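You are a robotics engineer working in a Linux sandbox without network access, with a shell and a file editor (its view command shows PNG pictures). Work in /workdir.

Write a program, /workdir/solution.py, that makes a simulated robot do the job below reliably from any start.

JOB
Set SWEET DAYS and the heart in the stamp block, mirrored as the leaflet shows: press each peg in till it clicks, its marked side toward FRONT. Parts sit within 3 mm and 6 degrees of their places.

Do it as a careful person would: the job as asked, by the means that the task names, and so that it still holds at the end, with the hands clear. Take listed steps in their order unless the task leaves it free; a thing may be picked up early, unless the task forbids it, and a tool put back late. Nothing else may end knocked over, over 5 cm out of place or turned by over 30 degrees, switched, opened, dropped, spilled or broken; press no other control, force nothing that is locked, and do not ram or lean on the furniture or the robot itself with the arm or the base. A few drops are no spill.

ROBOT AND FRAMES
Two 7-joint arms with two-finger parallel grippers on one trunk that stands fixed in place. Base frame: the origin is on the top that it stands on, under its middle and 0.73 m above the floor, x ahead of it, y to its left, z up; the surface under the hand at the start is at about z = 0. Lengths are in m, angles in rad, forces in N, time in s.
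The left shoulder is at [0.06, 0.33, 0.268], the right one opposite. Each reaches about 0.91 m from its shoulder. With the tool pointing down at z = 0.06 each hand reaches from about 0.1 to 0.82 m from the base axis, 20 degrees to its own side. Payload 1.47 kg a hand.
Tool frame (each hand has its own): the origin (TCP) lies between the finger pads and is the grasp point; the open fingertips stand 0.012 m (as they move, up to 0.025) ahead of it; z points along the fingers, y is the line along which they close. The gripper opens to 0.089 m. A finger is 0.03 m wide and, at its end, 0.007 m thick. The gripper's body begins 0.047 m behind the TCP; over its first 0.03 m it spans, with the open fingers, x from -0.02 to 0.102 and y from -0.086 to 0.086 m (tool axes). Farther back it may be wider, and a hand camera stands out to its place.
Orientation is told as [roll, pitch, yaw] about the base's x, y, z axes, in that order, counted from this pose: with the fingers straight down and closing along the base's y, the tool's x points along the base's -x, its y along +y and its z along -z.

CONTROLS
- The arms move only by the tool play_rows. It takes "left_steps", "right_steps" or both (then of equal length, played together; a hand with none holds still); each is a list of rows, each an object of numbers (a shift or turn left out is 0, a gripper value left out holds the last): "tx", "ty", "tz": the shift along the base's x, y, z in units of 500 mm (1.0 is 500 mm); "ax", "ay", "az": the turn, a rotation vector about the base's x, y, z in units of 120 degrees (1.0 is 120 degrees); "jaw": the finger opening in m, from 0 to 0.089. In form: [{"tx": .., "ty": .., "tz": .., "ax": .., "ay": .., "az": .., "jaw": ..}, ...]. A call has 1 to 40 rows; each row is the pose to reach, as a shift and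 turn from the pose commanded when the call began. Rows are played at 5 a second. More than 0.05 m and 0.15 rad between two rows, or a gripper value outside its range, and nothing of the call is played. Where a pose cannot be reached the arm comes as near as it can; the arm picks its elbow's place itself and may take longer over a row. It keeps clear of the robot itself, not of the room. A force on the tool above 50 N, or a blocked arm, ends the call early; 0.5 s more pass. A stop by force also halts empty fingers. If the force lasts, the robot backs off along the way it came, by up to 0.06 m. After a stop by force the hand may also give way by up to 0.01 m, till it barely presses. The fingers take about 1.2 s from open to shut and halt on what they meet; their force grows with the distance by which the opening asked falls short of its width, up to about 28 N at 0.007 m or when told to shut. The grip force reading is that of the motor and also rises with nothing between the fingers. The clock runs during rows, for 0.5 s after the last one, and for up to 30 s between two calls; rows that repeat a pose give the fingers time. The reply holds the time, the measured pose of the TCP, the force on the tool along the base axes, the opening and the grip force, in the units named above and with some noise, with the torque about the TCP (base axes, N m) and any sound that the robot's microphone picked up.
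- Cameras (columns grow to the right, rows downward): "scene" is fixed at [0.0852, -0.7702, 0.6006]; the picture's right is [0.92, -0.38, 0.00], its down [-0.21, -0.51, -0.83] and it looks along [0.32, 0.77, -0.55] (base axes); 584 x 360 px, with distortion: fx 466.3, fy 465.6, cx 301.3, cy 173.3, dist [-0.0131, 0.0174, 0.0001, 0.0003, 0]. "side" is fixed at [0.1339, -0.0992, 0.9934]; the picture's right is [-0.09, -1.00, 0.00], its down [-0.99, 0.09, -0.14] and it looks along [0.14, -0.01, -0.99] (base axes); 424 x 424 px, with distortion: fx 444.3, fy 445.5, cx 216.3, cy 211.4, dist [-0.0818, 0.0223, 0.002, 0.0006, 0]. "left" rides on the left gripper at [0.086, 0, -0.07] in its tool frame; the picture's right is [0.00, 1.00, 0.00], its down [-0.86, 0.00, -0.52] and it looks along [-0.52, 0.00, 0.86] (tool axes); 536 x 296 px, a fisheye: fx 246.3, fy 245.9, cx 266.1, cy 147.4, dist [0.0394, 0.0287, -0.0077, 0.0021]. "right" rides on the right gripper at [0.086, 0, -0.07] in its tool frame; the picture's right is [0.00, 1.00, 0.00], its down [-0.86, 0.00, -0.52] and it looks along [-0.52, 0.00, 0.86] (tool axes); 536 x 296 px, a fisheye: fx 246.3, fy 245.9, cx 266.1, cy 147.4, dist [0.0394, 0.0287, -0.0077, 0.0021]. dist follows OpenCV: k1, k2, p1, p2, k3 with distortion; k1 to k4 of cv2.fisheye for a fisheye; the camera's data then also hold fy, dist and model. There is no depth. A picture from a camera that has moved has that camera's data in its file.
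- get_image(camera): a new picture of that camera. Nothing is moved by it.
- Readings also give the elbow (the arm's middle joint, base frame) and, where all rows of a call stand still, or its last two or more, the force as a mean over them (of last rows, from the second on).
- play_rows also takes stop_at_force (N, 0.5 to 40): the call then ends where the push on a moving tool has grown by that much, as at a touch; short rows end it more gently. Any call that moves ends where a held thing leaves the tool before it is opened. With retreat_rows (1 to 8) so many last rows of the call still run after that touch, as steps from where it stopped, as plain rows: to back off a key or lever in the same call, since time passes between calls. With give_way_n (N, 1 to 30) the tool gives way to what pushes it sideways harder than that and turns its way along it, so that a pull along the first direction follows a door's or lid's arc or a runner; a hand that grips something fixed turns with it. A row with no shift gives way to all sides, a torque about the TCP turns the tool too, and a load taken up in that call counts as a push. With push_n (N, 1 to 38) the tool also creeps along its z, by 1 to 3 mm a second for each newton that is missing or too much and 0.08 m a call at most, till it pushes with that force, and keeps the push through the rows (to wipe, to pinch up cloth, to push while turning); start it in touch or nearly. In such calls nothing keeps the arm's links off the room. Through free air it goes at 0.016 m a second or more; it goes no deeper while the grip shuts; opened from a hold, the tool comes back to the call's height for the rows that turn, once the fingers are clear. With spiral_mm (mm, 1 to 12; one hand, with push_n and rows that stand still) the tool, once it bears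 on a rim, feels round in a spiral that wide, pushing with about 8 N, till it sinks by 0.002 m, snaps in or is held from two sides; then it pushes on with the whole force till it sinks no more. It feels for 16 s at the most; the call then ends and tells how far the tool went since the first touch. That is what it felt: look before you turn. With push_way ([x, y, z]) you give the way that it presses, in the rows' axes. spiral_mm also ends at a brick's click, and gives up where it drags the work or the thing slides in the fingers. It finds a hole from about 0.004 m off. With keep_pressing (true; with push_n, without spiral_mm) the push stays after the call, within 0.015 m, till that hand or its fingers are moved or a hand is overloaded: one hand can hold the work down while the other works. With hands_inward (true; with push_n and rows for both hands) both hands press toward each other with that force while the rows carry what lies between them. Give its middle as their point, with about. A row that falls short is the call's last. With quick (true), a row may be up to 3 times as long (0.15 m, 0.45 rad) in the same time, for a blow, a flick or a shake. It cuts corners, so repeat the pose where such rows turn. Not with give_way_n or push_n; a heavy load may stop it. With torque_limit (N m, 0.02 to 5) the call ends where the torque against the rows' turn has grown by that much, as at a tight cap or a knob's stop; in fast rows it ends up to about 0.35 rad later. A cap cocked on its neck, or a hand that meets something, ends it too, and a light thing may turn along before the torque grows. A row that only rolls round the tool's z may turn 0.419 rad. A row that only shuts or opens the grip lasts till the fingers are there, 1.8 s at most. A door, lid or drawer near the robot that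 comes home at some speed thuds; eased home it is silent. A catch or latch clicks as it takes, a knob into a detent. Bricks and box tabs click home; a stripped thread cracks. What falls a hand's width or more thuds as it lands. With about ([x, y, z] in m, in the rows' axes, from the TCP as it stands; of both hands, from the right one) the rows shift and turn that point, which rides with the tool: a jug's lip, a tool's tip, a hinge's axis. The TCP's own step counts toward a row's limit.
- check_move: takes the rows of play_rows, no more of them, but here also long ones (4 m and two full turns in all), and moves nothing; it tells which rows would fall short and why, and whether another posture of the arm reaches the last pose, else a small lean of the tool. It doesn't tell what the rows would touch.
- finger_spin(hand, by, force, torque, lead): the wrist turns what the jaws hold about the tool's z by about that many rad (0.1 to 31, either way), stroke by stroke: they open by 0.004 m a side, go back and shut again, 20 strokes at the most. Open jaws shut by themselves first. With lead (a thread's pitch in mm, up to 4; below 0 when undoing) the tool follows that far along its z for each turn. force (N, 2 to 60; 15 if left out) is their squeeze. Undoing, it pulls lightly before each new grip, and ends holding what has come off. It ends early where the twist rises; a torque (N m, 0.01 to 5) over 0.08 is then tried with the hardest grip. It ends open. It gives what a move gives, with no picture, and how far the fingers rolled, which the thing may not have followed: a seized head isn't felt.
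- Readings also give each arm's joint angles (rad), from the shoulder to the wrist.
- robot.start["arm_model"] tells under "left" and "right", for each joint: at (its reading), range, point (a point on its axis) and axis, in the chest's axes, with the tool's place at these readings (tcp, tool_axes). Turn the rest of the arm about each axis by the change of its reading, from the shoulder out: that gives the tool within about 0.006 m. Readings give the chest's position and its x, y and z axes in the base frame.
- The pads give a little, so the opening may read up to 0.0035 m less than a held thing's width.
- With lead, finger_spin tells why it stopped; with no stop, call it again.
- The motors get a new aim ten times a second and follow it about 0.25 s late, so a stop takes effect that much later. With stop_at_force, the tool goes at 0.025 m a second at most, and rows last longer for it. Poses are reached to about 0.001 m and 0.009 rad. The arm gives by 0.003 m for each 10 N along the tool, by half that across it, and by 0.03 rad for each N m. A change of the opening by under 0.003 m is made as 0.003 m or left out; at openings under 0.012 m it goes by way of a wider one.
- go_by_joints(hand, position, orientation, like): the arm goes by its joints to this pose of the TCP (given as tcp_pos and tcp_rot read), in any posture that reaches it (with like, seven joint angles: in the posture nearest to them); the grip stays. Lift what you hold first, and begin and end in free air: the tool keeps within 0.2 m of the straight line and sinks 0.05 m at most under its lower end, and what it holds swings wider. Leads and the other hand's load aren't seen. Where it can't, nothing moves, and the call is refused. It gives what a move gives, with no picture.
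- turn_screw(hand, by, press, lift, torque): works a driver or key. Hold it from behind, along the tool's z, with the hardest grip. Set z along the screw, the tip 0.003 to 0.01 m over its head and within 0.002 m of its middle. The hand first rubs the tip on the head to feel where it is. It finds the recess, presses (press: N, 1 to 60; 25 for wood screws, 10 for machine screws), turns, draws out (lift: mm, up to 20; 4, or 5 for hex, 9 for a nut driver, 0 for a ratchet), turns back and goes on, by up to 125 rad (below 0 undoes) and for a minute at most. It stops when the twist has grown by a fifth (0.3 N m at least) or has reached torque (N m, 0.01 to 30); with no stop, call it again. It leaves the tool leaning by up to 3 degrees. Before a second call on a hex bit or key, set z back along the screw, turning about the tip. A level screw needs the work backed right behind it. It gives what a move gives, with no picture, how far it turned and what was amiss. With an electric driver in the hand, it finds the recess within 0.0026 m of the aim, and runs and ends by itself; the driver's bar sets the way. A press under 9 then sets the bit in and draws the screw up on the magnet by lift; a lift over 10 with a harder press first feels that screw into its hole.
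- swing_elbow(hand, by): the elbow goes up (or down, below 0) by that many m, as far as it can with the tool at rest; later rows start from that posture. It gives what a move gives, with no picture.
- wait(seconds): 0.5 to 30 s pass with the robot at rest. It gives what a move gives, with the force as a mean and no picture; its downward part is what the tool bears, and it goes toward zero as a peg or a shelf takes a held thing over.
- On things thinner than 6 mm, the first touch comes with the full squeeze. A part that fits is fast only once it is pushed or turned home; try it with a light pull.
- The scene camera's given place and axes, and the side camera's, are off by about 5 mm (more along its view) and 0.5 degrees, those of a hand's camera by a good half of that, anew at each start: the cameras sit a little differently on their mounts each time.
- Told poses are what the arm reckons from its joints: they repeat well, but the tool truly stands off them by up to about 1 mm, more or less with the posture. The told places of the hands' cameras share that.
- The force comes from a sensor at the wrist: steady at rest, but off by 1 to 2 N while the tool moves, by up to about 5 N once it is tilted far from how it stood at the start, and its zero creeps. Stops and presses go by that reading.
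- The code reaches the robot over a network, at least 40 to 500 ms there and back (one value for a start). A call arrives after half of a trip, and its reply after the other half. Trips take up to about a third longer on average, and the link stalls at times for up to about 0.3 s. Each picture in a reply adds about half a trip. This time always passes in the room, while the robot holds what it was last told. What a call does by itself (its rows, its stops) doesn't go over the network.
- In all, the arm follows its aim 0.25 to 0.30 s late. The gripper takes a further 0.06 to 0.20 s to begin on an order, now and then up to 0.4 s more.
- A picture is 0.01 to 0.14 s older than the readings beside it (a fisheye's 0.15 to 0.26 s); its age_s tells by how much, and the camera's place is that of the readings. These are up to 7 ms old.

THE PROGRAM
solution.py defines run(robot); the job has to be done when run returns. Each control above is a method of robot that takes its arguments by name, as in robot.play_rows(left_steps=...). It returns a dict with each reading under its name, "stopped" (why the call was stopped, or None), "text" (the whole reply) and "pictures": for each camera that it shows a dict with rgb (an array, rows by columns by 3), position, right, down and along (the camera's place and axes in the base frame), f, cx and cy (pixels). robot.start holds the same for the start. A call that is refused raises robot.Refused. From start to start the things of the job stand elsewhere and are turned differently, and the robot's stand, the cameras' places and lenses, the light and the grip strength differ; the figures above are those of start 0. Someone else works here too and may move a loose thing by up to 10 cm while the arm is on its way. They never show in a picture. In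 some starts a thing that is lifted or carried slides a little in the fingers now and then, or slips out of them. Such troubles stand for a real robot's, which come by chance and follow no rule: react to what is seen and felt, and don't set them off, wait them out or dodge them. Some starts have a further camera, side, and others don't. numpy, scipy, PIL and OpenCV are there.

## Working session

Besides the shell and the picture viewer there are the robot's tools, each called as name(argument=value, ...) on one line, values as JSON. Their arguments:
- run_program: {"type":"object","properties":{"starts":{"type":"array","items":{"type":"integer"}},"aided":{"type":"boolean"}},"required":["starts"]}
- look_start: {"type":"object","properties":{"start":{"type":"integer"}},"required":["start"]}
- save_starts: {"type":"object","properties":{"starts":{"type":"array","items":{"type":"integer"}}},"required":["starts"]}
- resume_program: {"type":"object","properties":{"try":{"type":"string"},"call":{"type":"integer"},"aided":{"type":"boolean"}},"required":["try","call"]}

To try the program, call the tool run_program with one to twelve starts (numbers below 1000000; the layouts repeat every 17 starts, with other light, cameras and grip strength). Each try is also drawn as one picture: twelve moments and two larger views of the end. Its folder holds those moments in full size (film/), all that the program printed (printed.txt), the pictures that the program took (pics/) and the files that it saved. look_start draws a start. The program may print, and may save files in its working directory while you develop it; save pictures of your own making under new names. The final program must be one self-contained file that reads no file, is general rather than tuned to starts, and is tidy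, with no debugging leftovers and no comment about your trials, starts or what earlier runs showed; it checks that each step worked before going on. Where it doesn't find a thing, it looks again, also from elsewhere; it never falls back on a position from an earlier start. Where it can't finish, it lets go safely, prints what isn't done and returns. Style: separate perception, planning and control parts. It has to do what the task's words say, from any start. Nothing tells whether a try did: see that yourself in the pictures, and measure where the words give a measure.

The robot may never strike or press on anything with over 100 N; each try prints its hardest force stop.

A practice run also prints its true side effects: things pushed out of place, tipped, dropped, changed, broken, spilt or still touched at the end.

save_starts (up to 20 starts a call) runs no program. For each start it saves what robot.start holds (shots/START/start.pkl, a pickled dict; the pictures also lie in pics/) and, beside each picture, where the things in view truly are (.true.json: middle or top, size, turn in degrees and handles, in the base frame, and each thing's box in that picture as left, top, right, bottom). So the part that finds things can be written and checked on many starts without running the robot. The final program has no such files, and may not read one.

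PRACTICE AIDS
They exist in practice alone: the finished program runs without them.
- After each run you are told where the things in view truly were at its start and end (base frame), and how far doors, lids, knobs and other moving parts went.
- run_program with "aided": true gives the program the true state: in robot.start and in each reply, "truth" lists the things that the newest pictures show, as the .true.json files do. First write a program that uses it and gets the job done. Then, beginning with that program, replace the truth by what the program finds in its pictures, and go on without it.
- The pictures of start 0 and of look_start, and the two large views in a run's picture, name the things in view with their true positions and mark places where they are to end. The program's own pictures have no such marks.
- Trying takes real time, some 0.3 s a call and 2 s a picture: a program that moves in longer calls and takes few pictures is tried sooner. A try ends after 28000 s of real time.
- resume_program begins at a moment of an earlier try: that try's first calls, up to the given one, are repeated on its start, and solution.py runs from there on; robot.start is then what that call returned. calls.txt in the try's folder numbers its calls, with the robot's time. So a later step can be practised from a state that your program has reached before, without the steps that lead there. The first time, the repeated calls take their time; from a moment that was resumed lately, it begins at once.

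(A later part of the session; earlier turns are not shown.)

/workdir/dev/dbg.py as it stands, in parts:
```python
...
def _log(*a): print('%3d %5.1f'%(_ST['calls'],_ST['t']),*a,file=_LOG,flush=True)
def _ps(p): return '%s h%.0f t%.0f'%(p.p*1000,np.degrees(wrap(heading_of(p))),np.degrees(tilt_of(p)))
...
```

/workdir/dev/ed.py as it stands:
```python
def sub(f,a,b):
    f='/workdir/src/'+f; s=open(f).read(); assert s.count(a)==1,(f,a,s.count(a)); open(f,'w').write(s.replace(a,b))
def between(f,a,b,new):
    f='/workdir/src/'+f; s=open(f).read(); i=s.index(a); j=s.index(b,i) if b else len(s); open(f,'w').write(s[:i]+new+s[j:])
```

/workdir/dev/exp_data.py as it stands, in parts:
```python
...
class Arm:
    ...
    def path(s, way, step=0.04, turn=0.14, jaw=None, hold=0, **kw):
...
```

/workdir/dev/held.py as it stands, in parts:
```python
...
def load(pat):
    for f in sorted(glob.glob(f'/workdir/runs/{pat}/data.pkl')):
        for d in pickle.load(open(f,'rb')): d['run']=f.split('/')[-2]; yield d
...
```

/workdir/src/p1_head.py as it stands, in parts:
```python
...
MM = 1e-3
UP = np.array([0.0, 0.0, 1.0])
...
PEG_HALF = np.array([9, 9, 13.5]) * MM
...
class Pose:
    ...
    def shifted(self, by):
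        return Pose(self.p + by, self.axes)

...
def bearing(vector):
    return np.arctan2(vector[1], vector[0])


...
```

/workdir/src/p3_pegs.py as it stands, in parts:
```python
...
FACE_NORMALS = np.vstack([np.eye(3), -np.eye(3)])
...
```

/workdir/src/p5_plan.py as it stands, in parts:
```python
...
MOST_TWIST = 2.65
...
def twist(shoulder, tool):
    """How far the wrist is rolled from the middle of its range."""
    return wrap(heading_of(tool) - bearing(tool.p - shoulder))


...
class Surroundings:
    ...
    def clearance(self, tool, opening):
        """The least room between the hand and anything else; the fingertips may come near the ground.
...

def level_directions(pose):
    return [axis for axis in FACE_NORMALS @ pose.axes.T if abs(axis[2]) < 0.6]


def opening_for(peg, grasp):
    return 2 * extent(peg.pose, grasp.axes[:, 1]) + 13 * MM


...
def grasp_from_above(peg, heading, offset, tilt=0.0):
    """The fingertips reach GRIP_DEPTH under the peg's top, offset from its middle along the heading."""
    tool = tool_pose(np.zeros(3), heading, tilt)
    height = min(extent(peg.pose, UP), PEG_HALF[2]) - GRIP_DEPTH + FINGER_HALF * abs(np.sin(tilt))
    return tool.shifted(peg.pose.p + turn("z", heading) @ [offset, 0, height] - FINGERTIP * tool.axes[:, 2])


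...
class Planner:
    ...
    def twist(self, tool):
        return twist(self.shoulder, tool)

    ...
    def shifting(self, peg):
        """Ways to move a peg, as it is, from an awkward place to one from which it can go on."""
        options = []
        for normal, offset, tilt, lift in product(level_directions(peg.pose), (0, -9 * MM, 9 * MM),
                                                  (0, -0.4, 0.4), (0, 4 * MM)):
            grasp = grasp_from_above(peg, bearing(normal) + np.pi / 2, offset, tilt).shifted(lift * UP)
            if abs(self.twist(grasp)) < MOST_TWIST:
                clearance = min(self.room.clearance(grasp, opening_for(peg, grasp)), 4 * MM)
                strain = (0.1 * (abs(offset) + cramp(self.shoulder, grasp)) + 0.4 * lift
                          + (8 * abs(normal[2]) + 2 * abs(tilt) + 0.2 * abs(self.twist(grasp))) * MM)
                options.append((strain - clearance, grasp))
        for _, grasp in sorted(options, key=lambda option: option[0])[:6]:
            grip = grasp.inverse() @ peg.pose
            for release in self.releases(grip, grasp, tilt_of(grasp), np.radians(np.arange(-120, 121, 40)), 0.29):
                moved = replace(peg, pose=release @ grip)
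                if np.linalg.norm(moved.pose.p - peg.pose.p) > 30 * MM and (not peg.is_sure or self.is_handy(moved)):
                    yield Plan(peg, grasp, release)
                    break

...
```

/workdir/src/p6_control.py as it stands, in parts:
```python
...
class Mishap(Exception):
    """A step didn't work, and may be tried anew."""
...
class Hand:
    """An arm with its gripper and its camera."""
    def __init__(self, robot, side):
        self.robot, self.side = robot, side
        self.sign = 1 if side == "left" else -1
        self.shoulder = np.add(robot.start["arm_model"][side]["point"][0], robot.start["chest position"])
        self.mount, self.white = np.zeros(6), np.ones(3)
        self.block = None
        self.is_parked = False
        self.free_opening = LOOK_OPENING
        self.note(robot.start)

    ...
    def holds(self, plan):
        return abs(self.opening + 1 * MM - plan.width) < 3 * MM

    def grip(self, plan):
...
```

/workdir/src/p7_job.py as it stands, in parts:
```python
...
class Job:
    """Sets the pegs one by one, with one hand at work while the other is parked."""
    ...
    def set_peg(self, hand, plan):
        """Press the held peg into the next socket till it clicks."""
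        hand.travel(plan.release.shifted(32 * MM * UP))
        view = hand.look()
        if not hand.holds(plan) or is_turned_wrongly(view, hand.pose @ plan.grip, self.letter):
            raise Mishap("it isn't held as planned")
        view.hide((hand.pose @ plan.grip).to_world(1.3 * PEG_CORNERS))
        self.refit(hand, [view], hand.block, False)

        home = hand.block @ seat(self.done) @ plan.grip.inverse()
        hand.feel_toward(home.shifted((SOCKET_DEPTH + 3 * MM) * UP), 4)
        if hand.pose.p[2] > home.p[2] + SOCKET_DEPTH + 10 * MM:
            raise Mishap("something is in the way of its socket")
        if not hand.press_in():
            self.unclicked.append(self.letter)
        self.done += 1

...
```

```bash
cd /workdir && cp -r src bak/src_014 && cat dev/ed.py dev/mk.py && python - <<'E'
import sys; sys.path.insert(0,'dev')
from ed import *
sub('p5_plan.py','''def level_directions(pose):
    return [axis for axis in FACE_NORMALS @ pose.axes.T if abs(axis[2]) < 0.6]
''','''def level_directions(pose):
    """The normals of the faces that look more to the side than up or down."""
    return [axis for axis in FACE_NORMALS @ pose.axes.T if abs(axis[2]) < 0.8]
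''')
sub('p5_plan.py','''                clearance = min(self.room.clearance(grasp, opening_for(peg, grasp)), 4 * MM)
''','''                clearance = min(4 * MM, *(self.room.clearance(grasp, opening)
                                          for opening in (opening_for(peg, grasp), 2 * PEG_HALF[0])))
''')
sub('p6_control.py','''        return abs(self.opening + 1 * MM - plan.width) < 3 * MM
''','''        """Whether the opening suits the planned grip; a peg that lay askew may be held by its edges."""
        return abs(self.opening + 1 * MM - plan.width) < 3 * MM if plan.peg.is_sure else self.opening > 14 * MM
''')
sub('p7_job.py','''            raise Mishap("something is in the way of its socket")
''','''            self.may_be_on_block = True
            raise Mishap("something is in the way of its socket")
''')
E
grep -n "level_directions" src/*.py
cat > dev/resume63.py <<'E'


# ---- DEV: resume with two pegs set and one on the block ----
_A=%r
_init=Job.__init__
def _ji(self,robot):
    robot.start.setdefault('arm_model',_A)
    _init(self,robot); self.done=2; self.may_be_on_block=True
Job.__init__=_ji
_sj=Hand.set_jaw
def _set_jaw(self,o):
    _sj(self,o); _log('jaw',o,'->',self.opening,_ps(self.pose),self.r[self.side+'_wrist_force'])
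Hand.set_jaw=_set_jaw
E
python - <<'E'
import pickle,glob
s=pickle.load(open(sorted(glob.glob('/workdir/shots/*/start.pkl'))[0],'rb'))
A={k:{'point':[list(map(float,p)) for p in s['arm_model'][k]['point']]} for k in ('left','right')}
t=open('/workdir/dev/resume63.py').read().replace('%r',repr(A)); open('/workdir/dev/resume63.py','w').write(t)
E
python dev/mk.py dbg resume63; sed -n '270,282p' runs/014_start63/calls.txt
```

```text
def sub(f,a,b):
    f='/workdir/src/'+f; s=open(f).read(); assert s.count(a)==1,(f,a,s.count(a)); open(f,'w').write(s.replace(a,b))
def between(f,a,b,new):
    f='/workdir/src/'+f; s=open(f).read(); i=s.index(a); j=s.index(b,i) if b else len(s); open(f,'w').write(s[:i]+new+s[j:])
import glob,sys
s=''.join(open(f).read() for f in sorted(glob.glob('/workdir/src/p*.py')))
for extra in sys.argv[1:]: s+=open(f'/workdir/dev/{extra}.py').read()
compile(s,'solution.py','exec'); open('/workdir/solution.py','w').write(s); print(len(s.splitlines()),'lines')
src/p5_plan.py:134:def level_directions(pose):
src/p5_plan.py:146:    poses = [tool_pose(place, bearing(side) + np.pi / 4).at_height(LOOK_Z) for side in level_directions(peg.pose)]
src/p5_plan.py:213:        for direction in [peg.pose.axes[:, 2]] if peg.lies else level_directions(peg.pose):
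src/p5_plan.py:223:        for normal, offset, tilt, lift in product(level_directions(peg.pose), (0, -9 * MM, 9 * MM),
1441 lines
270 454.4 s play_rows
271 455.7 s play_rows
272 456.6 s play_rows
273 457.9 s play_rows
274 459.1 s wait
275 459.2 s get_image
276 460.8 s play_rows
277 462.1 s play_rows
278 463.9 s go_by_joints
279 465.6 s go_by_joints
280 466.7 s wait
281 466.8 s get_image
282 471.9 s play_rows
```

resume_program(try="014_start63", call=277, aided=true)

```text
start 63: the program ran to its end; ended at 1751 s after 766 calls; force stops 1, the hardest at 50 N; side effects: none; picture: runs/015_start63/film.png
truly, at the start (base frame, m): pink letter peg middle [0.43, 0.23, 0.032], turned 0.0 degrees; teal letter peg middle [0.3, -0.14, 0.032], turned -90.0 degrees; yellow letter peg middle [0.319, 0.157, 0.027], turned 129.0 degrees; yellow letter peg middle [0.43, -0.23, 0.032], turned 90.0 degrees; purple letter peg middle [0.3, -0.23, 0.032], turned -180.0 degrees; blue letter peg middle [0.365, 0.185, 0.032], turned -90.0 degrees; orange letter peg middle [0.43, -0.14, 0.032], turned -75.0 degrees; green letter peg middle [0.3, 0.23, 0.032], turned -110.0 degrees; pink letter peg middle [0.426, 0.147, 0.027], turned -21.0 degrees; red heart peg middle [0.365, -0.203, 0.027], turned 160.0 degrees; stamp block middle [0.36, 0.0, 0.033], turned -90.0 degrees; grey project board middle [0.38, 0.0, 0.014], turned -90.0 degrees; stamp leaflet middle [0.666, 0.019, 0.133], turned -91.0 degrees
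truly, at the end (base frame, m): pink letter peg middle [0.383, -0.046, 0.052], turned -90.0 degrees; teal letter peg middle [0.383, -0.023, 0.051], turned -91.0 degrees; yellow letter peg middle [0.422, 0.263, 0.032], turned -101.0 degrees; yellow letter peg middle [0.386, 0.0, 0.052], turned -90.0 degrees; purple letter peg middle [0.3, -0.23, 0.032], turned 180.0 degrees; blue letter peg middle [0.365, 0.185, 0.032], turned -90.0 degrees; orange letter peg middle [0.43, -0.14, 0.032], turned -75.0 degrees; green letter peg middle [0.3, 0.23, 0.032], turned -110.0 degrees; pink letter peg middle [0.421, 0.179, 0.027], turned -64.0 degrees; red heart peg middle [0.365, -0.203, 0.027], turned 160.0 degrees; teal t-shirt middle [0.338, -0.5, 0.033], its own corners (two of the hem, then the upper outer ends) [[0.259, -0.447, 0.002], [0.434, -0.427, 0.005], [0.405, -0.495, 0.001], [0.316, -0.503, 0.001]], the middle of its top edge [0.402, -0.517, 0.002], 18% lying open; wooden heart middle [0.499, -0.46, 0.009], turned -75.0 degrees
Peg E: the fingers didn't close on the peg
Peg E: the fingers didn't close on the peg
Peg E: the fingers didn't close on the peg
Peg E: the fingers didn't close on the peg
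Peg E: the left hand didn't arrive: stopped in row 9 (left hand): the held thing left the tool; the commanded pose is now the measured one
Peg E: the fingers didn't close on the peg
Peg E: the fingers didn't close on the peg
Peg E: the fingers didn't close on the peg
Peg E: something is in the way of its socket
Peg E: the fingers didn't close on the peg
Peg E: the fingers didn't close on the peg
Peg E: the fingers didn't close on the peg
Peg E: something is in the way of its socket
Peg E: the fingers didn't close on the peg
Peg E: the fingers didn't close on the peg
Peg E: the fingers didn't close on the peg
Peg E: something is in the way of its socket
Peg E: the fingers didn't close on the peg
Peg E: the fingers didn't close on the peg
Not done: peg E could not be set. Still to set: E E T D A Y S heart
```

```bash
cd /workdir && cat runs/015_start63/log.txt | sed -e 's/ elb \[[^]]*\] q \[[^]]*\]//' -e 's/  */ /g' | cut -c1-170 | grep -vE "survey|^.{0,12}block" | head -70
```

```text
 48 536.7 strays around [360.8 0.6 47. ] 0.44 [387.6 0.9 53.7] tilt 46 | true yell d[ 0.4 0.1 -0.7] yaw -89.0 tilt 52; 0.22 [321.7 154. 29.5] tilt 89 | true yell d[-2.7 3
 58 555.6 strays around [387.6 0.9 53.7] 0.40 [387.6 0.7 52.8] tilt 52 | true yell d[0.4 0.3 0.2] yaw -89.0 tilt 52;
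 59 555.6 TAKE left E grasp [387.7 9.7 78.3] h-91 t0 tw-46 release [461.2 125.2 59.1] h-68 t-0 tw-41
 62 565.9 jaw 0 -> 0.0112 [390.4 8.1 85.8] h-90 t1 [-1.1, 2.3, 13.3]
 62 565.9 MISHAP the fingers didn't close on the peg
 63 568.6 jaw 0.045700783293438324 -> 0.0451 [393.1 7.8 90.8] h-90 t1 [-0.1, -0.1, -0.7]
 64 569.5 MISHAP the left hand didn't arrive: out of reach
 73 582.8 strays around [360.8 0.6 47. ] 0.42 [386. -0.2 51.6] tilt 56 | true yell d[-0. 0.2 0.4] yaw -90.0 tilt 56; 0.25 [319.6 155.1 27.7] tilt 94 | true yell d[-0.6 1.
 87 604.7 strays around [386. -0.2 51.6] 0.49 [386.7 -0.3 51.6] tilt 56 | true yell d[-0.7 0.3 0.4] yaw -90.0 tilt 56;
 88 604.7 TAKE right E grasp [386.8 8.7 77.1] h90 t0 tw44 release [ 363.8 -126.4 58.9] h73 t0 tw39
 91 612.9 jaw 0 -> 0.012 [389.6 10.4 85.5] h89 t0 [-0.7, -2.1, 14.4]
 91 612.9 MISHAP the fingers didn't close on the peg
 92 615.5 jaw 0.04602797586216205 -> 0.0459 [392.1 11.1 90.6] h89 t0 [0.1, -0.1, -0.3]
 93 616.4 MISHAP the right hand didn't arrive: out of reach
107 638.2 strays around [360.8 0.6 47. ] 0.42 [386.4 0.3 53.9] tilt 47 | true yell d[-0.4 0.7 -1.9] yaw -90.0 tilt 56; 0.22 [321.4 153.8 29.2] tilt 86 | true yell d[-2.4 
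117 656.9 strays around [386.4 0.3 53.9] 0.43 [385.8 1. 52.3] tilt 56 | true yell d[ 0.2 0. -0.3] yaw -90.0 tilt 56; 0.19 [ 430.8 -139.7 31.6] tilt 6 | true oran d[-0.8 -
118 656.9 TAKE left E grasp [386.2 10. 77.8] h-92 t0 tw-48 release [461.2 125.2 58.8] h-68 t-0 tw-41
121 667.2 jaw 0 -> 0.0104 [390.2 9. 86.8] h-92 t0 [0.9, 3.1, 13.1]
121 667.2 MISHAP the fingers didn't close on the peg
122 669.9 jaw 0.04593828090860716 -> 0.0459 [392.4 8.1 91. ] h-92 t1 [-0.2, -0.1, -0.7]
123 670.8 MISHAP the left hand didn't arrive: out of reach
132 684.3 strays around [360.8 0.6 47. ] 0.43 [385.6 -0.1 52.9] tilt 50 | true yell d[ 0.4 0.1 -0.9] yaw -90.0 tilt 56; 0.22 [319.6 156.6 27.4] tilt 34 | true yell d[-0.6
146 705.9 strays around [385.6 -0.1 52.9] 0.48 [386.6 -0.1 51.9] tilt 55 | true yell d[-0.6 0.1 0.1] yaw -90.0 tilt 56;
152 713.2 TAKE left E grasp [386.1 8.9 77.4] h-87 t-0 tw-43 release [461.2 125.2 59.4] h-68 t-0 tw-41
155 721.4 jaw 0 -> 0.0132 [389.3 8. 85.5] h-87 t1 [0.7, 2.4, 12.8]
155 721.4 MISHAP the fingers didn't close on the peg
156 724.1 jaw 0.046535225476943 -> 0.0468 [392.7 6.6 91.1] h-87 t1 [-0.3, 0.0, -0.6]
157 725.0 MISHAP the left hand didn't arrive: out of reach
192 779.1 inspect left E -> E lies [319.7 156.8 27. ] yaw 130 | true yell d[-0.7 0.2 -0. ] yaw 129.0 tilt 90
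200 790.6 inspect right E -> E lies [319.9 157. 27. ] yaw 127 | true yell d[-0.9 0. -0. ] yaw 129.0 tilt 90
201 790.6 TAKE right E grasp [319.9 157. 48. ] h37 t0 tw-25 release [274.8 136.8 48. ] h-15 t-0 tw-80
204 798.0 jaw 0 -> 0.0272 [320.5 157.7 48.3] h37 t0 [0.5, 0.2, 0.2]
206 803.6 play_rows right [274.4 136.4 48.7] F [0.1 0. 0.6] w27.2 the force on the tool changed by as much as 
207 805.0 jaw 0.04000000000000001 -> 0.04 [274.9 137.3 48.5] h-15 t-0 [0.5, 0.1, -0.3]
216 817.7 inspect left E -> E lies [273. 136.7 27. ] yaw 78 | true yell d[ 0. 0.3 -0. ] yaw 77.0 tilt 90
217 817.7 TAKE left E grasp [276.7 153.6 50.7] h78 t-30 tw117 release [413.2 240.8 48.9] h69 t60 tw84
221 828.8 jaw 0 -> 0.0179 [275.9 153.7 50.4] h77 t-30 [-1.1, 0.0, -1.2]
224 837.6 play_rows left [413.2 240.6 43.5] F [0.5 2.3 1.4] w0.0 the held thing left the tool; the commanded 
224 837.6 MISHAP the left hand didn't arrive: stopped in row 9 (left hand): the held thing left the tool; the commanded pose is now the measured one
224 837.6 DROPPED 
225 839.1 jaw 0.03100000000000001 -> 0.0308 [413.4 240.4 43.8] h70 t60 [1.3, 1.4, 1.8]
240 862.0 strays around [359.9 -0.2 47. ] 0.49 [386.4 -0.1 52.1] tilt 56 | true yell d[-0.4 0.1 -0.1] yaw -90.0 tilt 56;
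250 880.1 strays around [386.4 -0.1 52.1] 0.47 [386.6 -0.1 52.1] tilt 55 | true yell d[-0.6 0.1 -0.1] yaw -90.0 tilt 56;
251 880.1 TAKE right E grasp [386.3 8.9 77.6] h92 t0 tw46 release [ 363.1 -127.1 59.1] h73 t0 tw39
254 887.6 jaw 0 -> 0.0104 [389.6 10.9 86.3] h92 t0 [-0.3, -1.8, 14.2]
254 887.6 MISHAP the fingers didn't close on the peg
255 890.1 jaw 0.04614162942957779 -> 0.0456 [392.2 12.1 90.8] h92 t0 [0.2, 0.1, -0.4]
256 891.0 MISHAP the right hand didn't arrive: out of reach
265 906.7 strays around [359.9 -0.2 47. ] 0.51 [386.6 0.7 51.9] tilt 55 | true yell d[-0.6 -0.7 0.1] yaw -90.0 tilt 56;
279 929.8 strays around [386.6 0.7 51.9] 0.44 [385.4 0.5 53.3] tilt 51 | true yell d[ 0.6 -0.5 -1.3] yaw -90.0 tilt 56; 0.20 [ 430.3 -140. 31.5] tilt 5 | true oran d[-0.3
280 929.8 TAKE left E grasp [385.7 9.4 78.8] h-92 t0 tw-48 release [314.7 145.5 59.5] h-77 t-0 tw-41
283 939.8 jaw 0 -> 0.0067 [390.5 7.1 88.2] h-92 t1 [2.1, 1.8, 12.6]
283 939.8 MISHAP the fingers didn't close on the peg
284 942.2 jaw 0.046283295689314746 -> 0.0459 [391.9 7. 91.1] h-92 t1 [0.2, -0.3, -0.6]
285 943.0 MISHAP the left hand didn't arrive: out of reach
299 962.8 strays around [359.9 -0.2 47. ] 0.49 [386.5 0.4 51.7] tilt 55 | true yell d[-0.5 -0.4 1.3] yaw -90.0 tilt 56;
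313 986.0 strays around [386.5 0.4 51.7] 0.45 [385.7 0.4 52.6] tilt 53 | true yell d[ 0.3 -0.4 0.4] yaw -90.0 tilt 56; 0.20 [ 430.6 -140.5 30.9] tilt 6 | true oran d[-0.6
319 994.1 TAKE right E grasp [386.5 9.4 78.1] h85 t0 tw39 release [ 363.1 -127.1 59.5] h73 t0 tw39
322 1002.2 jaw 0 -> 0.0076 [390.9 10.8 87.7] h85 t0 [2.1, -2.0, 14.2]
322 1002.2 MISHAP the fingers didn't close on the peg
323 1004.7 jaw 0.046454622133393214 -> 0.0459 [393.1 11.8 91.1] h85 t0 [0.1, 0.1, -0.3]
324 1005.6 MISHAP the right hand didn't arrive: out of reach
360 1061.0 inspect left E -> E lies [432.6 281.9 27. ] yaw 50 | true yell d[ 0.4 0.1 -0. ] yaw 52.0 tilt 90
361 1061.0 TAKE left E grasp [432.6 281.9 48. ] h-40 t-0 tw-32 release [400.2 263.2 48. ] h-51 t-0 tw-40
364 1068.4 jaw 0 -> 0.0272 [433.6 282.1 48. ] h-40 t0 [0.2, 0.1, -0.7]
366 1073.0 play_rows left [399.8 263.3 47.9] F [0.1 0.1 0.4] w26.9 the force on the tool changed by as much as 
367 1074.3 jaw 0.04 -> 0.04 [399.8 263.3 47.8] h-51 t0 [0.3, 0.1, -0.7]
380 1090.5 inspect left E -> E lies [399.1 263.4 27. ] yaw 41 | true yell d[-0.1 0.6 -0. ] yaw 40.0 tilt 90
381 1090.5 TAKE left E grasp [412.2 274.7 50.7] h41 t-30 tw50 release [413. 241.1 48.9] h70 t60 tw84
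384 1098.0 jaw 0 -> 0.0179 [412. 274. 50.9] h41 t-30 [-0.8, 0.0, -2.1]
```

```bash
cd /workdir && python - <<'E'
import sys; sys.path.insert(0,'dev')
from ed import *
between('p5_plan.py','''        """Ways to move a peg, as it is,''','''            if abs(self.twist(grasp)) < MOST_TWIST:
                clearance''','''        """Ways to move a peg, as it is, from an awkward place to one from which it can go on.

        On slanted faces the fingers reach deeper, so that they don't ride up as they close."""
        options = []
        for normal, offset, tilt, lift in product(level_directions(peg.pose), (0, -9 * MM, 9 * MM),
                                                  (0, -0.4, 0.4), (0, 2 * MM, 4 * MM)):
            grasp = grasp_from_above(peg, bearing(normal) + np.pi / 2, offset, tilt)
            grasp = grasp.shifted((lift - 9 * MM * abs(normal[2])) * UP)
''')
E
python dev/mk.py dbg resume63
```

```text
1444 lines
```

resume_program(try="014_start63", call=277, aided=true)

```text
start 63: the program ran to its end; ended at 1003 s after 316 calls; force stops 0; side effects: none; picture: runs/016_start63/film.png
truly, at the start (base frame, m): pink letter peg middle [0.43, 0.23, 0.032], turned 0.0 degrees; teal letter peg middle [0.3, -0.14, 0.032], turned -90.0 degrees; yellow letter peg middle [0.319, 0.157, 0.027], turned 129.0 degrees; yellow letter peg middle [0.43, -0.23, 0.032], turned 90.0 degrees; purple letter peg middle [0.3, -0.23, 0.032], turned -180.0 degrees; blue letter peg middle [0.365, 0.185, 0.032], turned -90.0 degrees; orange letter peg middle [0.43, -0.14, 0.032], turned -75.0 degrees; green letter peg middle [0.3, 0.23, 0.032], turned -110.0 degrees; pink letter peg middle [0.426, 0.147, 0.027], turned -21.0 degrees; red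 heart peg middle [0.365, -0.203, 0.027], turned 160.0 degrees; stamp block middle [0.36, 0.0, 0.033], turned -90.0 degrees; grey project board middle [0.38, 0.0, 0.014], turned -90.0 degrees; stamp leaflet middle [0.666, 0.019, 0.133], turned -91.0 degrees
truly, at the end (base frame, m): pink letter peg middle [0.384, -0.046, 0.052], turned -90.0 degrees; teal letter peg middle [0.384, -0.022, 0.052], turned -91.0 degrees; yellow letter peg middle [0.384, 0.001, 0.051], turned -90.0 degrees; yellow letter peg middle [0.384, 0.024, 0.051], turned -90.0 degrees; purple letter peg middle [0.384, 0.047, 0.051], turned -91.0 degrees; blue letter peg middle [0.336, -0.045, 0.051], turned -91.0 degrees; orange letter peg middle [0.336, -0.022, 0.051], turned -90.0 degrees; green letter peg middle [0.336, 0.001, 0.051], turned -90.0 degrees; pink letter peg middle [0.336, 0.024, 0.051], turned -90.0 degrees; red heart peg middle [0.336, 0.047, 0.051], turned -89.0 degrees; teal t-shirt middle [0.338, -0.5, 0.033], its own corners (two of the hem, then the upper outer ends) [[0.259, -0.447, 0.002], [0.434, -0.427, 0.005], [0.405, -0.495, 0.001], [0.316, -0.503, 0.001]], the middle of its top edge [0.402, -0.517, 0.002], 18% lying open; wooden heart middle [0.499, -0.46, 0.009], turned -75.0 degrees
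truly, parts that move: window handle turns from 0 (shut) to 90 (open) degrees: 0 at the start, 0 to 0 on the way, 0 at the end
```

```bash
cd /workdir && cat runs/016_start63/log.txt | sed -e 's/ elb \[[^]]*\] q \[[^]]*\]//' -e 's/  */ /g' | cut -c1-170 | grep -vE "survey|^.{0,12}block" | head -16; python dev/mk.py dbg; cp -r src bak/src_016
```

```text
 48 538.7 strays around [360.8 0.7 47. ] 0.44 [387.9 1. 53.9] tilt 43 | true yell d[ 0.1 -0. -0.9] yaw -89.0 tilt 52; 0.22 [321.4 153.7 29.2] tilt 89 | true yell d[-2.4 3
 58 557.7 strays around [387.9 1. 53.9] 0.43 [387.3 1. 52.7] tilt 47 | true yell d[0.7 0. 0.3] yaw -89.0 tilt 52; 0.18 [ 430.2 -140.4 31.2] tilt 7 | true oran d[-0.2 0.4 
 59 557.7 TAKE left E grasp [387.8 10. 76.1] h-93 t0 tw-49 release [461.3 125.1 57.4] h-68 t-0 tw-41
 62 568.6 jaw 0 -> 0.0305 [388.4 9.8 76.1] h-93 t-0 [-0.1, -0.3, -0.8]
 64 573.5 play_rows left [461.1 124.8 56. ] F [-0.2 0. 0.6] w30.5 the force on the tool changed by as much as 
 65 574.9 jaw 0.045517012176437055 -> 0.0459 [461. 124.8 55.9] h-68 t0 [-0.1, -0.3, -0.4]
 73 584.4 inspect left E -> E lies [471.1 118.8 27. ] yaw 22 | true yell d[-0.1 0.2 -0. ] yaw -68.0 tilt 90
 74 584.4 TAKE left E grasp [471.1 118.8 48. ] h-68 t-0 tw-41 release [401.5 242.7 48. ] h-54 t-0 tw-40
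 77 591.8 jaw 0 -> 0.0269 [470.9 119. 48.4] h-68 t0 [-0.1, -0.3, -0.2]
 79 597.1 play_rows left [401.4 242.2 48.2] F [-0.4 0.1 0. ] w26.9 the force on the tool changed by as much as 
 80 598.4 jaw 0.040000000000000015 -> 0.04 [401.4 242.2 48.1] h-55 t-0 [-0.1, -0.1, -0.8]
 88 607.9 inspect left E -> E lies [319.2 156.6 27. ] yaw 130 | true yell d[-0.2 0.4 -0. ] yaw 129.0 tilt 90
 89 607.9 TAKE left E grasp [319.2 156.6 48. ] h-50 t-0 tw-16 release [359.5 284.7 48. ] h71 t0 tw80
 92 615.2 jaw 0 -> 0.0179 [319.7 156.2 48.8] h-50 t0 [-0.1, 0.0, -0.4]
 94 622.8 play_rows left [359.8 284.7 48.9] F [-0.3 -0.3 0. ] w17.9 the force on the tool changed by as much as 
 95 624.1 jaw 0.03100000000000001 -> 0.0311 [359.8 284.7 48.9] h71 t-0 [-0.3, -0.3, -0.7]
1431 lines
```

run_program(starts=[102,103,104,105,106,107,108,109,110])

```text
start 102: the program ran to its end; ended at 658 s after 338 calls; force stops 0; side effects: none; picture: runs/017_start102/film.png
truly, at the start (base frame, m): pink letter peg middle [0.38, 0.13, 0.032], turned 0.0 degrees; teal letter peg middle [0.25, -0.24, 0.032], turned -90.0 degrees; yellow letter peg middle [0.25, 0.04, 0.032], turned -90.0 degrees; yellow letter peg middle [0.369, -0.319, 0.027], turned -92.0 degrees; purple letter peg middle [0.25, -0.33, 0.032], turned -180.0 degrees; blue letter peg middle [0.315, 0.085, 0.032], turned -90.0 degrees; orange letter peg middle [0.38, -0.24, 0.032], turned -75.0 degrees; green letter peg middle [0.25, 0.13, 0.032], turned -110.0 degrees; pink letter peg middle [0.38, 0.04, 0.032], turned -90.0 degrees; red heart peg middle [0.315, -0.285, 0.032], turned -90.0 degrees; stamp block middle [0.31, -0.1, 0.033], turned -90.0 degrees; grey project board middle [0.33, -0.1, 0.014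], turned -90.0 degrees; stamp leaflet middle [0.615, -0.1, 0.133], turned -90.0 degrees
truly, at the end (base frame, m): pink letter peg middle [0.286, -0.077, 0.052], turned -88.0 degrees; teal letter peg middle [0.335, -0.123, 0.051], turned -88.0 degrees; yellow letter peg middle [0.335, -0.1, 0.052], turned -90.0 degrees; yellow letter peg middle [0.335, -0.077, 0.052], turned -88.0 degrees; purple letter peg middle [0.335, -0.054, 0.051], turned -89.0 degrees; blue letter peg middle [0.286, -0.146, 0.053], turned -88.0 degrees; orange letter peg middle [0.287, -0.123, 0.051], turned -88.0 degrees; green letter peg middle [0.287, -0.1, 0.051], turned -90.0 degrees; pink letter peg middle [0.335, -0.146, 0.052], turned -89.0 degrees; red heart peg middle [0.287, -0.054, 0.051], turned -90.0 degrees; teal t-shirt middle [0.288, -0.6, 0.033], its own corners (two of the hem, then the upper outer ends) [[0.209, -0.547, 0.002], [0.385, -0.526, 0.005], [0.355, -0.595, 0.001], [0.267, -0.603, 0.001]], the middle of its top edge [0.353, -0.617, 0.002], 18% lying open; wooden heart middle [0.449, -0.56, 0.009], turned -75.0 degrees; stamp block middle [0.311, -0.1, 0.033], turned -90.0 degrees; grey project board middle [0.33, -0.1, 0.014], turned -90.0 degrees; stamp leaflet middle [0.615, -0.1, 0.133], turned -90.0 degrees
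Peg E: something is in the way of its socket
Peg E: something is in the way of its socket

start 103: the program ran to its end; ended at 621 s after 339 calls; force stops 0; side effects: none; picture: runs/017_start103/film.png
truly, at the start (base frame, m): pink letter peg middle [0.43, 0.28, 0.032], turned 0.0 degrees; teal letter peg middle [0.3, -0.09, 0.032], turned -90.0 degrees; yellow letter peg middle [0.301, 0.21, 0.027], turned -159.0 degrees; yellow letter peg middle [0.43, -0.18, 0.032], turned 90.0 degrees; purple letter peg middle [0.3, -0.18, 0.032], turned -180.0 degrees; blue letter peg middle [0.346, 0.235, 0.027], turned -162.0 degrees; orange letter peg middle [0.43, -0.09, 0.032], turned -75.0 degrees; green letter peg middle [0.3, 0.28, 0.032], turned -110.0 degrees; pink letter peg middle [0.418, 0.204, 0.027], turned -175.0 degrees; red heart peg middle [0.35, -0.118, 0.027], turned -58.0 degrees; stamp block middle [0.36, 0.05, 0.033], turned -90.0 degrees; grey project board middle [0.38, 0.05, 0.014], turned -90.0 degrees; stamp leaflet middle [0.66, 0.031, 0.133], turned -89.0 degrees
truly, at the end (base frame, m): pink letter peg middle [0.384, 0.004, 0.051], turned -90.0 degrees; teal letter peg middle [0.384, 0.027, 0.051], turned -90.0 degrees; yellow letter peg middle [0.384, 0.073, 0.051], turned -90.0 degrees; yellow letter peg middle [0.384, 0.05, 0.051], turned -90.0 degrees; purple letter peg middle [0.384, 0.096, 0.051], turned -90.0 degrees; blue letter peg middle [0.336, 0.004, 0.051], turned -90.0 degrees; orange letter peg middle [0.336, 0.026, 0.051], turned -90.0 degrees; green letter peg middle [0.336, 0.05, 0.051], turned -90.0 degrees; pink letter peg middle [0.336, 0.072, 0.051], turned -90.0 degrees; red heart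 peg middle [0.336, 0.096, 0.051], turned -90.0 degrees; teal t-shirt middle [0.338, -0.45, 0.033], its own corners (two of the hem, then the upper outer ends) [[0.259, -0.397, 0.002], [0.434, -0.376, 0.005], [0.405, -0.445, 0.001], [0.317, -0.453, 0.001]], the middle of its top edge [0.402, -0.467, 0.002], 18% lying open; wooden heart middle [0.499, -0.41, 0.009], turned -75.0 degrees; stamp block middle [0.36, 0.05, 0.033], turned -90.0 degrees; grey project board middle [0.38, 0.05, 0.014], turned -90.0 degrees

start 104: the program ran to its end; ended at 480 s after 287 calls; force stops 0; side effects: none; picture: runs/017_start104/film.png
truly, at the start (base frame, m): pink letter peg middle [0.42, 0.225, 0.027], turned 98.0 degrees; teal letter peg middle [0.3, -0.14, 0.032], turned -90.0 degrees; yellow letter peg middle [0.294, 0.124, 0.027], turned -152.0 degrees; yellow letter peg middle [0.43, -0.23, 0.032], turned 90.0 degrees; purple letter peg middle [0.3, -0.23, 0.032], turned -180.0 degrees; blue letter peg middle [0.365, 0.185, 0.032], turned -90.0 degrees; orange letter peg middle [0.43, -0.14, 0.032], turned -75.0 degrees; green letter peg middle [0.3, 0.23, 0.032], turned -110.0 degrees; pink letter peg middle [0.43, 0.14, 0.032], turned -90.0 degrees; red heart peg middle [0.365, -0.185, 0.032], turned -90.0 degrees; stamp block middle [0.36, 0.0, 0.033], turned -90.0 degrees; grey project board middle [0.38, 0.0, 0.014], turned -90.0 degrees; stamp leaflet middle [0.665, 0.0, 0.133], turned -90.0 degrees
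truly, at the end (base frame, m): pink letter peg middle [0.335, 0.023, 0.051], turned -89.0 degrees; teal letter peg middle [0.384, -0.023, 0.051], turned -90.0 degrees; yellow letter peg middle [0.383, 0.023, 0.051], turned -90.0 degrees; yellow letter peg middle [0.383, 0.0, 0.051], turned -89.0 degrees; purple letter peg middle [0.383, 0.046, 0.051], turned -90.0 degrees; blue letter peg middle [0.336, -0.046, 0.051], turned -90.0 degrees; orange letter peg middle [0.336, -0.023, 0.051], turned -90.0 degrees; green letter peg middle [0.336, 0.0, 0.051], turned -91.0 degrees; pink letter peg middle [0.384, -0.046, 0.051], turned -90.0 degrees; red heart peg middle [0.335, 0.046, 0.051], turned -89.0 degrees; teal t-shirt middle [0.338, -0.5, 0.033], its own corners (two of the hem, then the upper outer ends) [[0.259, -0.447, 0.002], [0.434, -0.427, 0.005], [0.405, -0.495, 0.001], [0.316, -0.503, 0.001]], the middle of its top edge [0.402, -0.517, 0.002], 18% lying open; wooden heart middle [0.499, -0.46, 0.009], turned -75.0 degrees

start 105: the program ran to its end; ended at 511 s after 305 calls; force stops 0; side effects: none; picture: runs/017_start105/film.png
truly, at the start (base frame, m): pink letter peg middle [0.413, 0.331, 0.027], turned 108.0 degrees; teal letter peg middle [0.3, -0.04, 0.032], turned -90.0 degrees; yellow letter peg middle [0.3, 0.24, 0.032], turned -90.0 degrees; yellow letter peg middle [0.43, -0.13, 0.032], turned 90.0 degrees; purple letter peg middle [0.3, -0.13, 0.032], turned -180.0 degrees; blue letter peg middle [0.365, 0.285, 0.032], turned -90.0 degrees; orange letter peg middle [0.43, -0.04, 0.032], turned -75.0 degrees; green letter peg middle [0.312, 0.34, 0.027], turned 88.0 degrees; pink letter peg middle [0.416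, 0.236, 0.027], turned 32.0 degrees; red heart peg middle [0.365, -0.085, 0.032], turned -90.0 degrees; stamp block middle [0.36, 0.1, 0.033], turned -90.0 degrees; stamp leaflet middle [0.662, 0.084, 0.133], turned -89.0 degrees; grey project board middle [0.38, 0.1, 0.014], turned -90.0 degrees; wooden heart middle [0.499, -0.36, 0.009], turned -75.0 degrees
truly, at the end (base frame, m): pink letter peg middle [0.384, 0.054, 0.051], turned -90.0 degrees; teal letter peg middle [0.384, 0.077, 0.051], turned -90.0 degrees; yellow letter peg middle [0.384, 0.123, 0.051], turned -91.0 degrees; yellow letter peg middle [0.384, 0.1, 0.051], turned -91.0 degrees; purple letter peg middle [0.384, 0.146, 0.051], turned -91.0 degrees; blue letter peg middle [0.336, 0.054, 0.051], turned -90.0 degrees; orange letter peg middle [0.336, 0.077, 0.051], turned -91.0 degrees; green letter peg middle [0.336, 0.1, 0.051], turned -91.0 degrees; pink letter peg middle [0.336, 0.123, 0.051], turned -90.0 degrees; red heart peg middle [0.336, 0.146, 0.051], turned -90.0 degrees; teal t-shirt middle [0.338, -0.4, 0.033], its own corners (two of the hem, then the upper outer ends) [[0.259, -0.347, 0.002], [0.434, -0.326, 0.005], [0.405, -0.395, 0.001], [0.317, -0.403, 0.001]], the middle of its top edge [0.402, -0.417, 0.002], 18% lying open; wooden heart middle [0.499, -0.36, 0.009], turned -75.0 degrees; stamp block middle [0.36, 0.1, 0.033], turned -90.0 degrees; grey project board middle [0.38, 0.1, 0.014], turned -90.0 degrees

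start 106: the program ran to its end; ended at 653 s after 382 calls; force stops 0; side effects: none; picture: runs/017_start106/film.png
truly, at the start (base frame, m): pink letter peg middle [0.447, 0.23, 0.027], turned 61.0 degrees; teal letter peg middle [0.304, -0.128, 0.027], turned -158.0 degrees; yellow letter peg middle [0.3, 0.14, 0.032], turned -90.0 degrees; yellow letter peg middle [0.43, -0.23, 0.032], turned 90.0 degrees; purple letter peg middle [0.3, -0.23, 0.032], turned -180.0 degrees; blue letter peg middle [0.378, 0.191, 0.027], turned 119.0 degrees; orange letter peg middle [0.43, -0.14, 0.032], turned -75.0 degrees; green letter peg middle [0.315, 0.222, 0.027], turned 112.0 degrees; pink letter peg middle [0.447, 0.132, 0.027], turned 23.0 degrees; red heart peg middle [0.375, -0.177, 0.027], turned 2.0 degrees; stamp block middle [0.36, 0.0, 0.033], turned -90.0 degrees; stamp leaflet middle [0.666, -0.05, 0.133], turned -90.0 degrees; grey project board middle [0.38, 0.0, 0.014], turned -90.0 degrees; wooden heart middle [0.499, -0.46, 0.009], turned -75.0 degrees; teal t-shirt middle [0.338, -0.5, 0.033], its own corners (two of the hem, then the upper outer ends) [[0.259, -0.447, 0.002], [0.434, -0.426, 0.005], [0.405, -0.495, 0.001], [0.317, -0.503, 0.001]], the middle of its top edge [0.402, -0.517, 0.002], 18% lying open
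truly, at the end (base frame, m): pink letter peg middle [0.336, 0.023, 0.051], turned -90.0 degrees; teal letter peg middle [0.384, -0.023, 0.051], turned -89.0 degrees; yellow letter peg middle [0.384, 0.0, 0.051], turned -90.0 degrees; yellow letter peg middle [0.384, 0.023, 0.051], turned -89.0 degrees; purple letter peg middle [0.384, 0.046, 0.051], turned -90.0 degrees; blue letter peg middle [0.336, -0.046, 0.051], turned -90.0 degrees; orange letter peg middle [0.336, -0.023, 0.051], turned -90.0 degrees; green letter peg middle [0.336, 0.0, 0.051], turned -90.0 degrees; pink letter peg middle [0.384, -0.046, 0.051], turned -90.0 degrees; red heart peg middle [0.336, 0.046, 0.051], turned -90.0 degrees; teal t-shirt middle [0.338, -0.5, 0.033], its own corners (two of the hem, then the upper outer ends) [[0.259, -0.447, 0.002], [0.434, -0.426, 0.005], [0.405, -0.495, 0.001], [0.317, -0.503, 0.001]], the middle of its top edge [0.402, -0.517, 0.002], 18% lying open; wooden heart middle [0.499, -0.46, 0.009], turned -75.0 degrees; window handle middle [0.093, 0.729, 0.377], turned to 0.0 degrees (shut 0.0, open 90.0)
truly, parts that move: window handle turns from 0 (shut) to 90 (open) degrees: 0 at the start, 0 to 0 on the way, 0 at the end

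start 107: the program ran to its end; ended at 599 s after 302 calls; force stops 0; side effects: none; picture: runs/017_start107/film.png
truly, at the start (base frame, m): pink letter peg middle [0.43, 0.33, 0.032], turned 0.0 degrees; teal letter peg middle [0.296, -0.05, 0.027], turned -88.0 degrees; yellow letter peg middle [0.3, 0.24, 0.032], turned -90.0 degrees; yellow letter peg middle [0.43, -0.13, 0.032], turned 90.0 degrees; purple letter peg middle [0.3, -0.13, 0.032], turned 180.0 degrees; blue letter peg middle [0.365, 0.285, 0.032], turned -90.0 degrees; orange letter peg middle [0.43, -0.04, 0.032], turned -75.0 degrees; green letter peg middle [0.3, 0.33, 0.032], turned -110.0 degrees; pink letter peg middle [0.41, 0.232, 0.027], turned -163.0 degrees; red heart peg middle [0.359, -0.067, 0.027], turned -96.0 degrees; stamp leaflet middle [0.657, 0.091, 0.133], turned -89.0 degrees; stamp block middle [0.36, 0.1, 0.033], turned -90.0 degrees; grey project board middle [0.38, 0.1, 0.014], turned -90.0 degrees
truly, at the end (base frame, m): pink letter peg middle [0.384, 0.054, 0.051], turned -90.0 degrees; teal letter peg middle [0.384, 0.077, 0.051], turned -90.0 degrees; yellow letter peg middle [0.384, 0.123, 0.051], turned -90.0 degrees; yellow letter peg middle [0.384, 0.1, 0.051], turned -91.0 degrees; purple letter peg middle [0.384, 0.146, 0.051], turned -91.0 degrees; blue letter peg middle [0.336, 0.054, 0.051], turned -90.0 degrees; orange letter peg middle [0.336, 0.077, 0.051], turned -91.0 degrees; green letter peg middle [0.336, 0.1, 0.051], turned -90.0 degrees; pink letter peg middle [0.336, 0.123, 0.051], turned -90.0 degrees; red heart peg middle [0.336, 0.146, 0.051], turned -91.0 degrees; teal t-shirt middle [0.338, -0.4, 0.033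], its own corners (two of the hem, then the upper outer ends) [[0.259, -0.347, 0.002], [0.434, -0.327, 0.005], [0.405, -0.395, 0.001], [0.316, -0.403, 0.001]], the middle of its top edge [0.402, -0.417, 0.002], 18% lying open; wooden heart middle [0.499, -0.36, 0.009], turned -75.0 degrees; stamp block middle [0.36, 0.1, 0.033], turned -90.0 degrees; grey project board middle [0.38, 0.1, 0.014], turned -90.0 degrees

start 108: the program ran to its end; ended at 563 s after 298 calls; force stops 0; side effects: none; picture: runs/017_start108/film.png
truly, at the start (base frame, m): pink letter peg middle [0.38, 0.13, 0.032], turned 0.0 degrees; teal letter peg middle [0.25, -0.24, 0.032], turned -90.0 degrees; yellow letter peg middle [0.25, 0.055, 0.027], turned -4.0 degrees; yellow letter peg middle [0.38, -0.33, 0.032], turned 90.0 degrees; purple letter peg middle [0.237, -0.34, 0.027], turned -34.0 degrees; blue letter peg middle [0.311, 0.105, 0.027], turned -98.0 degrees; orange letter peg middle [0.38, -0.24, 0.032], turned -75.0 degrees; green letter peg middle [0.25, 0.13, 0.032], turned -110.0 degrees; pink letter peg middle [0.38, 0.04, 0.032], turned -90.0 degrees; red heart peg middle [0.315, -0.285, 0.032], turned -90.0 degrees; stamp block middle [0.31, -0.1, 0.033], turned -90.0 degrees; stamp leaflet middle [0.612, -0.149, 0.133], turned -88.0 degrees; grey project board middle [0.33, -0.1, 0.014], turned -90.0 degrees; wooden heart middle [0.449, -0.56, 0.009], turned -75.0 degrees; teal t-shirt middle [0.288, -0.6, 0.033], its own corners (two of the hem, then the upper outer ends) [[0.209, -0.547, 0.002], [0.385, -0.526, 0.005], [0.355, -0.595, 0.001], [0.267, -0.603, 0.001]], the middle of its top edge [0.353, -0.617, 0.002], 18% lying open
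truly, at the end (base frame, m): pink letter peg middle [0.285, -0.076, 0.051], turned -90.0 degrees; teal letter peg middle [0.333, -0.122, 0.051], turned -90.0 degrees; yellow letter peg middle [0.333, -0.076, 0.051], turned -90.0 degrees; yellow letter peg middle [0.333, -0.099, 0.051], turned -90.0 degrees; purple letter peg middle [0.333, -0.053, 0.051], turned -90.0 degrees; blue letter peg middle [0.285, -0.145, 0.051], turned -90.0 degrees; orange letter peg middle [0.285, -0.122, 0.051], turned -90.0 degrees; green letter peg middle [0.285, -0.099, 0.051], turned -90.0 degrees; pink letter peg middle [0.333, -0.145, 0.051], turned -90.0 degrees; red heart peg middle [0.285, -0.053, 0.051], turned -89.0 degrees; teal t-shirt middle [0.288, -0.6, 0.033], its own corners (two of the hem, then the upper outer ends) [[0.209, -0.547, 0.002], [0.385, -0.526, 0.005], [0.355, -0.595, 0.001], [0.267, -0.603, 0.001]], the middle of its top edge [0.353, -0.617, 0.002], 18% lying open; wooden heart middle [0.449, -0.56, 0.009], turned -75.0 degrees; stamp block middle [0.309, -0.099, 0.033], turned -90.0 degrees; stamp leaflet middle [0.612, -0.149, 0.133], turned -88.0 degrees; grey project board middle [0.33, -0.1, 0.014], turned -90.0 degrees

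start 109: the program ran to its end; ended at 885 s after 527 calls; force stops 0; side effects: none; picture: runs/017_start109/film.png
truly, at the start (base frame, m): pink letter peg middle [0.446, 0.226, 0.027], turned -41.0 degrees; teal letter peg middle [0.3, -0.14, 0.032], turned -90.0 degrees; yellow letter peg middle [0.31, 0.154, 0.027], turned -17.0 degrees; yellow letter peg middle [0.447, -0.217, 0.027], turned 91.0 degrees; purple letter peg middle [0.3, -0.23, 0.032], turned -180.0 degrees; blue letter peg middle [0.365, 0.185, 0.032], turned -90.0 degrees; orange letter peg middle [0.43, -0.14, 0.032], turned -75.0 degrees; green letter peg middle [0.3, 0.23, 0.032], turned -110.0 degrees; pink letter peg middle [0.43, 0.14, 0.032], turned -90.0 degrees; red heart peg middle [0.365, -0.185, 0.032], turned -90.0 degrees; stamp block middle [0.36, 0.0, 0.033], turned -90.0 degrees; grey project board middle [0.38, 0.0, 0.014], turned -90.0 degrees; stamp leaflet middle [0.657, -0.021, 0.133], turned -89.0 degrees
truly, at the end (base frame, m): pink letter peg middle [0.385, -0.047, 0.051], turned -90.0 degrees; teal letter peg middle [0.385, -0.023, 0.051], turned -89.0 degrees; yellow letter peg middle [0.385, 0.022, 0.051], turned -91.0 degrees; yellow letter peg middle [0.385, 0.0, 0.052], turned -90.0 degrees; purple letter peg middle [0.385, 0.045, 0.051], turned -90.0 degrees; blue letter peg middle [0.337, -0.047, 0.051], turned -90.0 degrees; orange letter peg middle [0.337, -0.023, 0.052], turned -89.0 degrees; green letter peg middle [0.337, -0.001, 0.051], turned -91.0 degrees; pink letter peg middle [0.337, 0.022, 0.051], turned -90.0 degrees; red heart peg middle [0.337, 0.045, 0.051], turned -90.0 degrees; teal t-shirt middle [0.338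, -0.5, 0.033], its own corners (two of the hem, then the upper outer ends) [[0.259, -0.447, 0.002], [0.434, -0.426, 0.005], [0.405, -0.495, 0.001], [0.317, -0.503, 0.001]], the middle of its top edge [0.402, -0.517, 0.002], 18% lying open; wooden heart middle [0.499, -0.46, 0.009], turned -75.0 degrees; window handle middle [0.093, 0.729, 0.377], turned to 0.0 degrees (shut 0.0, open 90.0)
truly, parts that move: window handle turns from 0 (shut) to 90 (open) degrees: 0 at the start, 0 to 0 on the way, 0 at the end
Peg S: the left hand didn't arrive: stopped in row 7 (left hand): the held thing left the tool; the commanded pose is now the measured one
Peg D: the left hand didn't arrive: stopped in row 11 (left hand): the held thing left the tool; the commanded pose is now the measured one

start 110: the program ran to its end; ended at 650 s after 388 calls; force stops 0; side effects: none; picture: runs/017_start110/film.png
truly, at the start (base frame, m): pink letter peg middle [0.43, 0.18, 0.032], turned 0.0 degrees; teal letter peg middle [0.3, -0.19, 0.032], turned -90.0 degrees; yellow letter peg middle [0.3, 0.09, 0.032], turned -90.0 degrees; yellow letter peg middle [0.43, -0.28, 0.032], turned 90.0 degrees; purple letter peg middle [0.3, -0.28, 0.032], turned -180.0 degrees; blue letter peg middle [0.347, 0.141, 0.027], turned 150.0 degrees; orange letter peg middle [0.43, -0.19, 0.032], turned -75.0 degrees; green letter peg middle [0.3, 0.18, 0.032], turned -110.0 degrees; pink letter peg middle [0.449, 0.093, 0.027], turned 112.0 degrees; red heart peg middle [0.365, -0.235, 0.032], turned -90.0 degrees; stamp block middle [0.36, -0.05, 0.033], turned -90.0 degrees; grey project board middle [0.38, -0.05, 0.014], turned -90.0 degrees; stamp leaflet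 middle [0.665, -0.05, 0.133], turned -90.0 degrees
truly, at the end (base frame, m): pink letter peg middle [0.383, -0.096, 0.051], turned -90.0 degrees; teal letter peg middle [0.383, -0.073, 0.051], turned -90.0 degrees; yellow letter peg middle [0.384, -0.027, 0.051], turned -91.0 degrees; yellow letter peg middle [0.384, -0.05, 0.051], turned -90.0 degrees; purple letter peg middle [0.384, -0.004, 0.051], turned -90.0 degrees; blue letter peg middle [0.335, -0.096, 0.051], turned -90.0 degrees; orange letter peg middle [0.335, -0.073, 0.051], turned -91.0 degrees; green letter peg middle [0.336, -0.05, 0.051], turned -90.0 degrees; pink letter peg middle [0.336, -0.027, 0.051], turned -90.0 degrees; red heart peg middle [0.336, -0.004, 0.051], turned -90.0 degrees; teal t-shirt middle [0.338, -0.55, 0.033], its own corners (two of the hem, then the upper outer ends) [[0.259, -0.497, 0.002], [0.434, -0.477, 0.005], [0.405, -0.545, 0.001], [0.316, -0.553, 0.001]], the middle of its top edge [0.402, -0.567, 0.002], 18% lying open; wooden heart middle [0.499, -0.51, 0.009], turned -75.0 degrees; window handle middle [0.094, 0.679, 0.377], turned to 0.0 degrees (shut 0.0, open 90.0); stamp block middle [0.36, -0.05, 0.033], turned -90.0 degrees; grey project board middle [0.38, -0.05, 0.014], turned -90.0 degrees
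truly, parts that move: window handle turns from 0 (shut) to 90 (open) degrees: 0 at the start, 0 to 0 on the way, 0 at the end
Peg D: the left hand didn't arrive: stopped in row 6 (left hand): the held thing left the tool; the commanded pose is now the measured one
Peg heart: the right hand didn't arrive: stopped in row 7 (right hand): the held thing left the tool; the commanded pose is now the measured one
```

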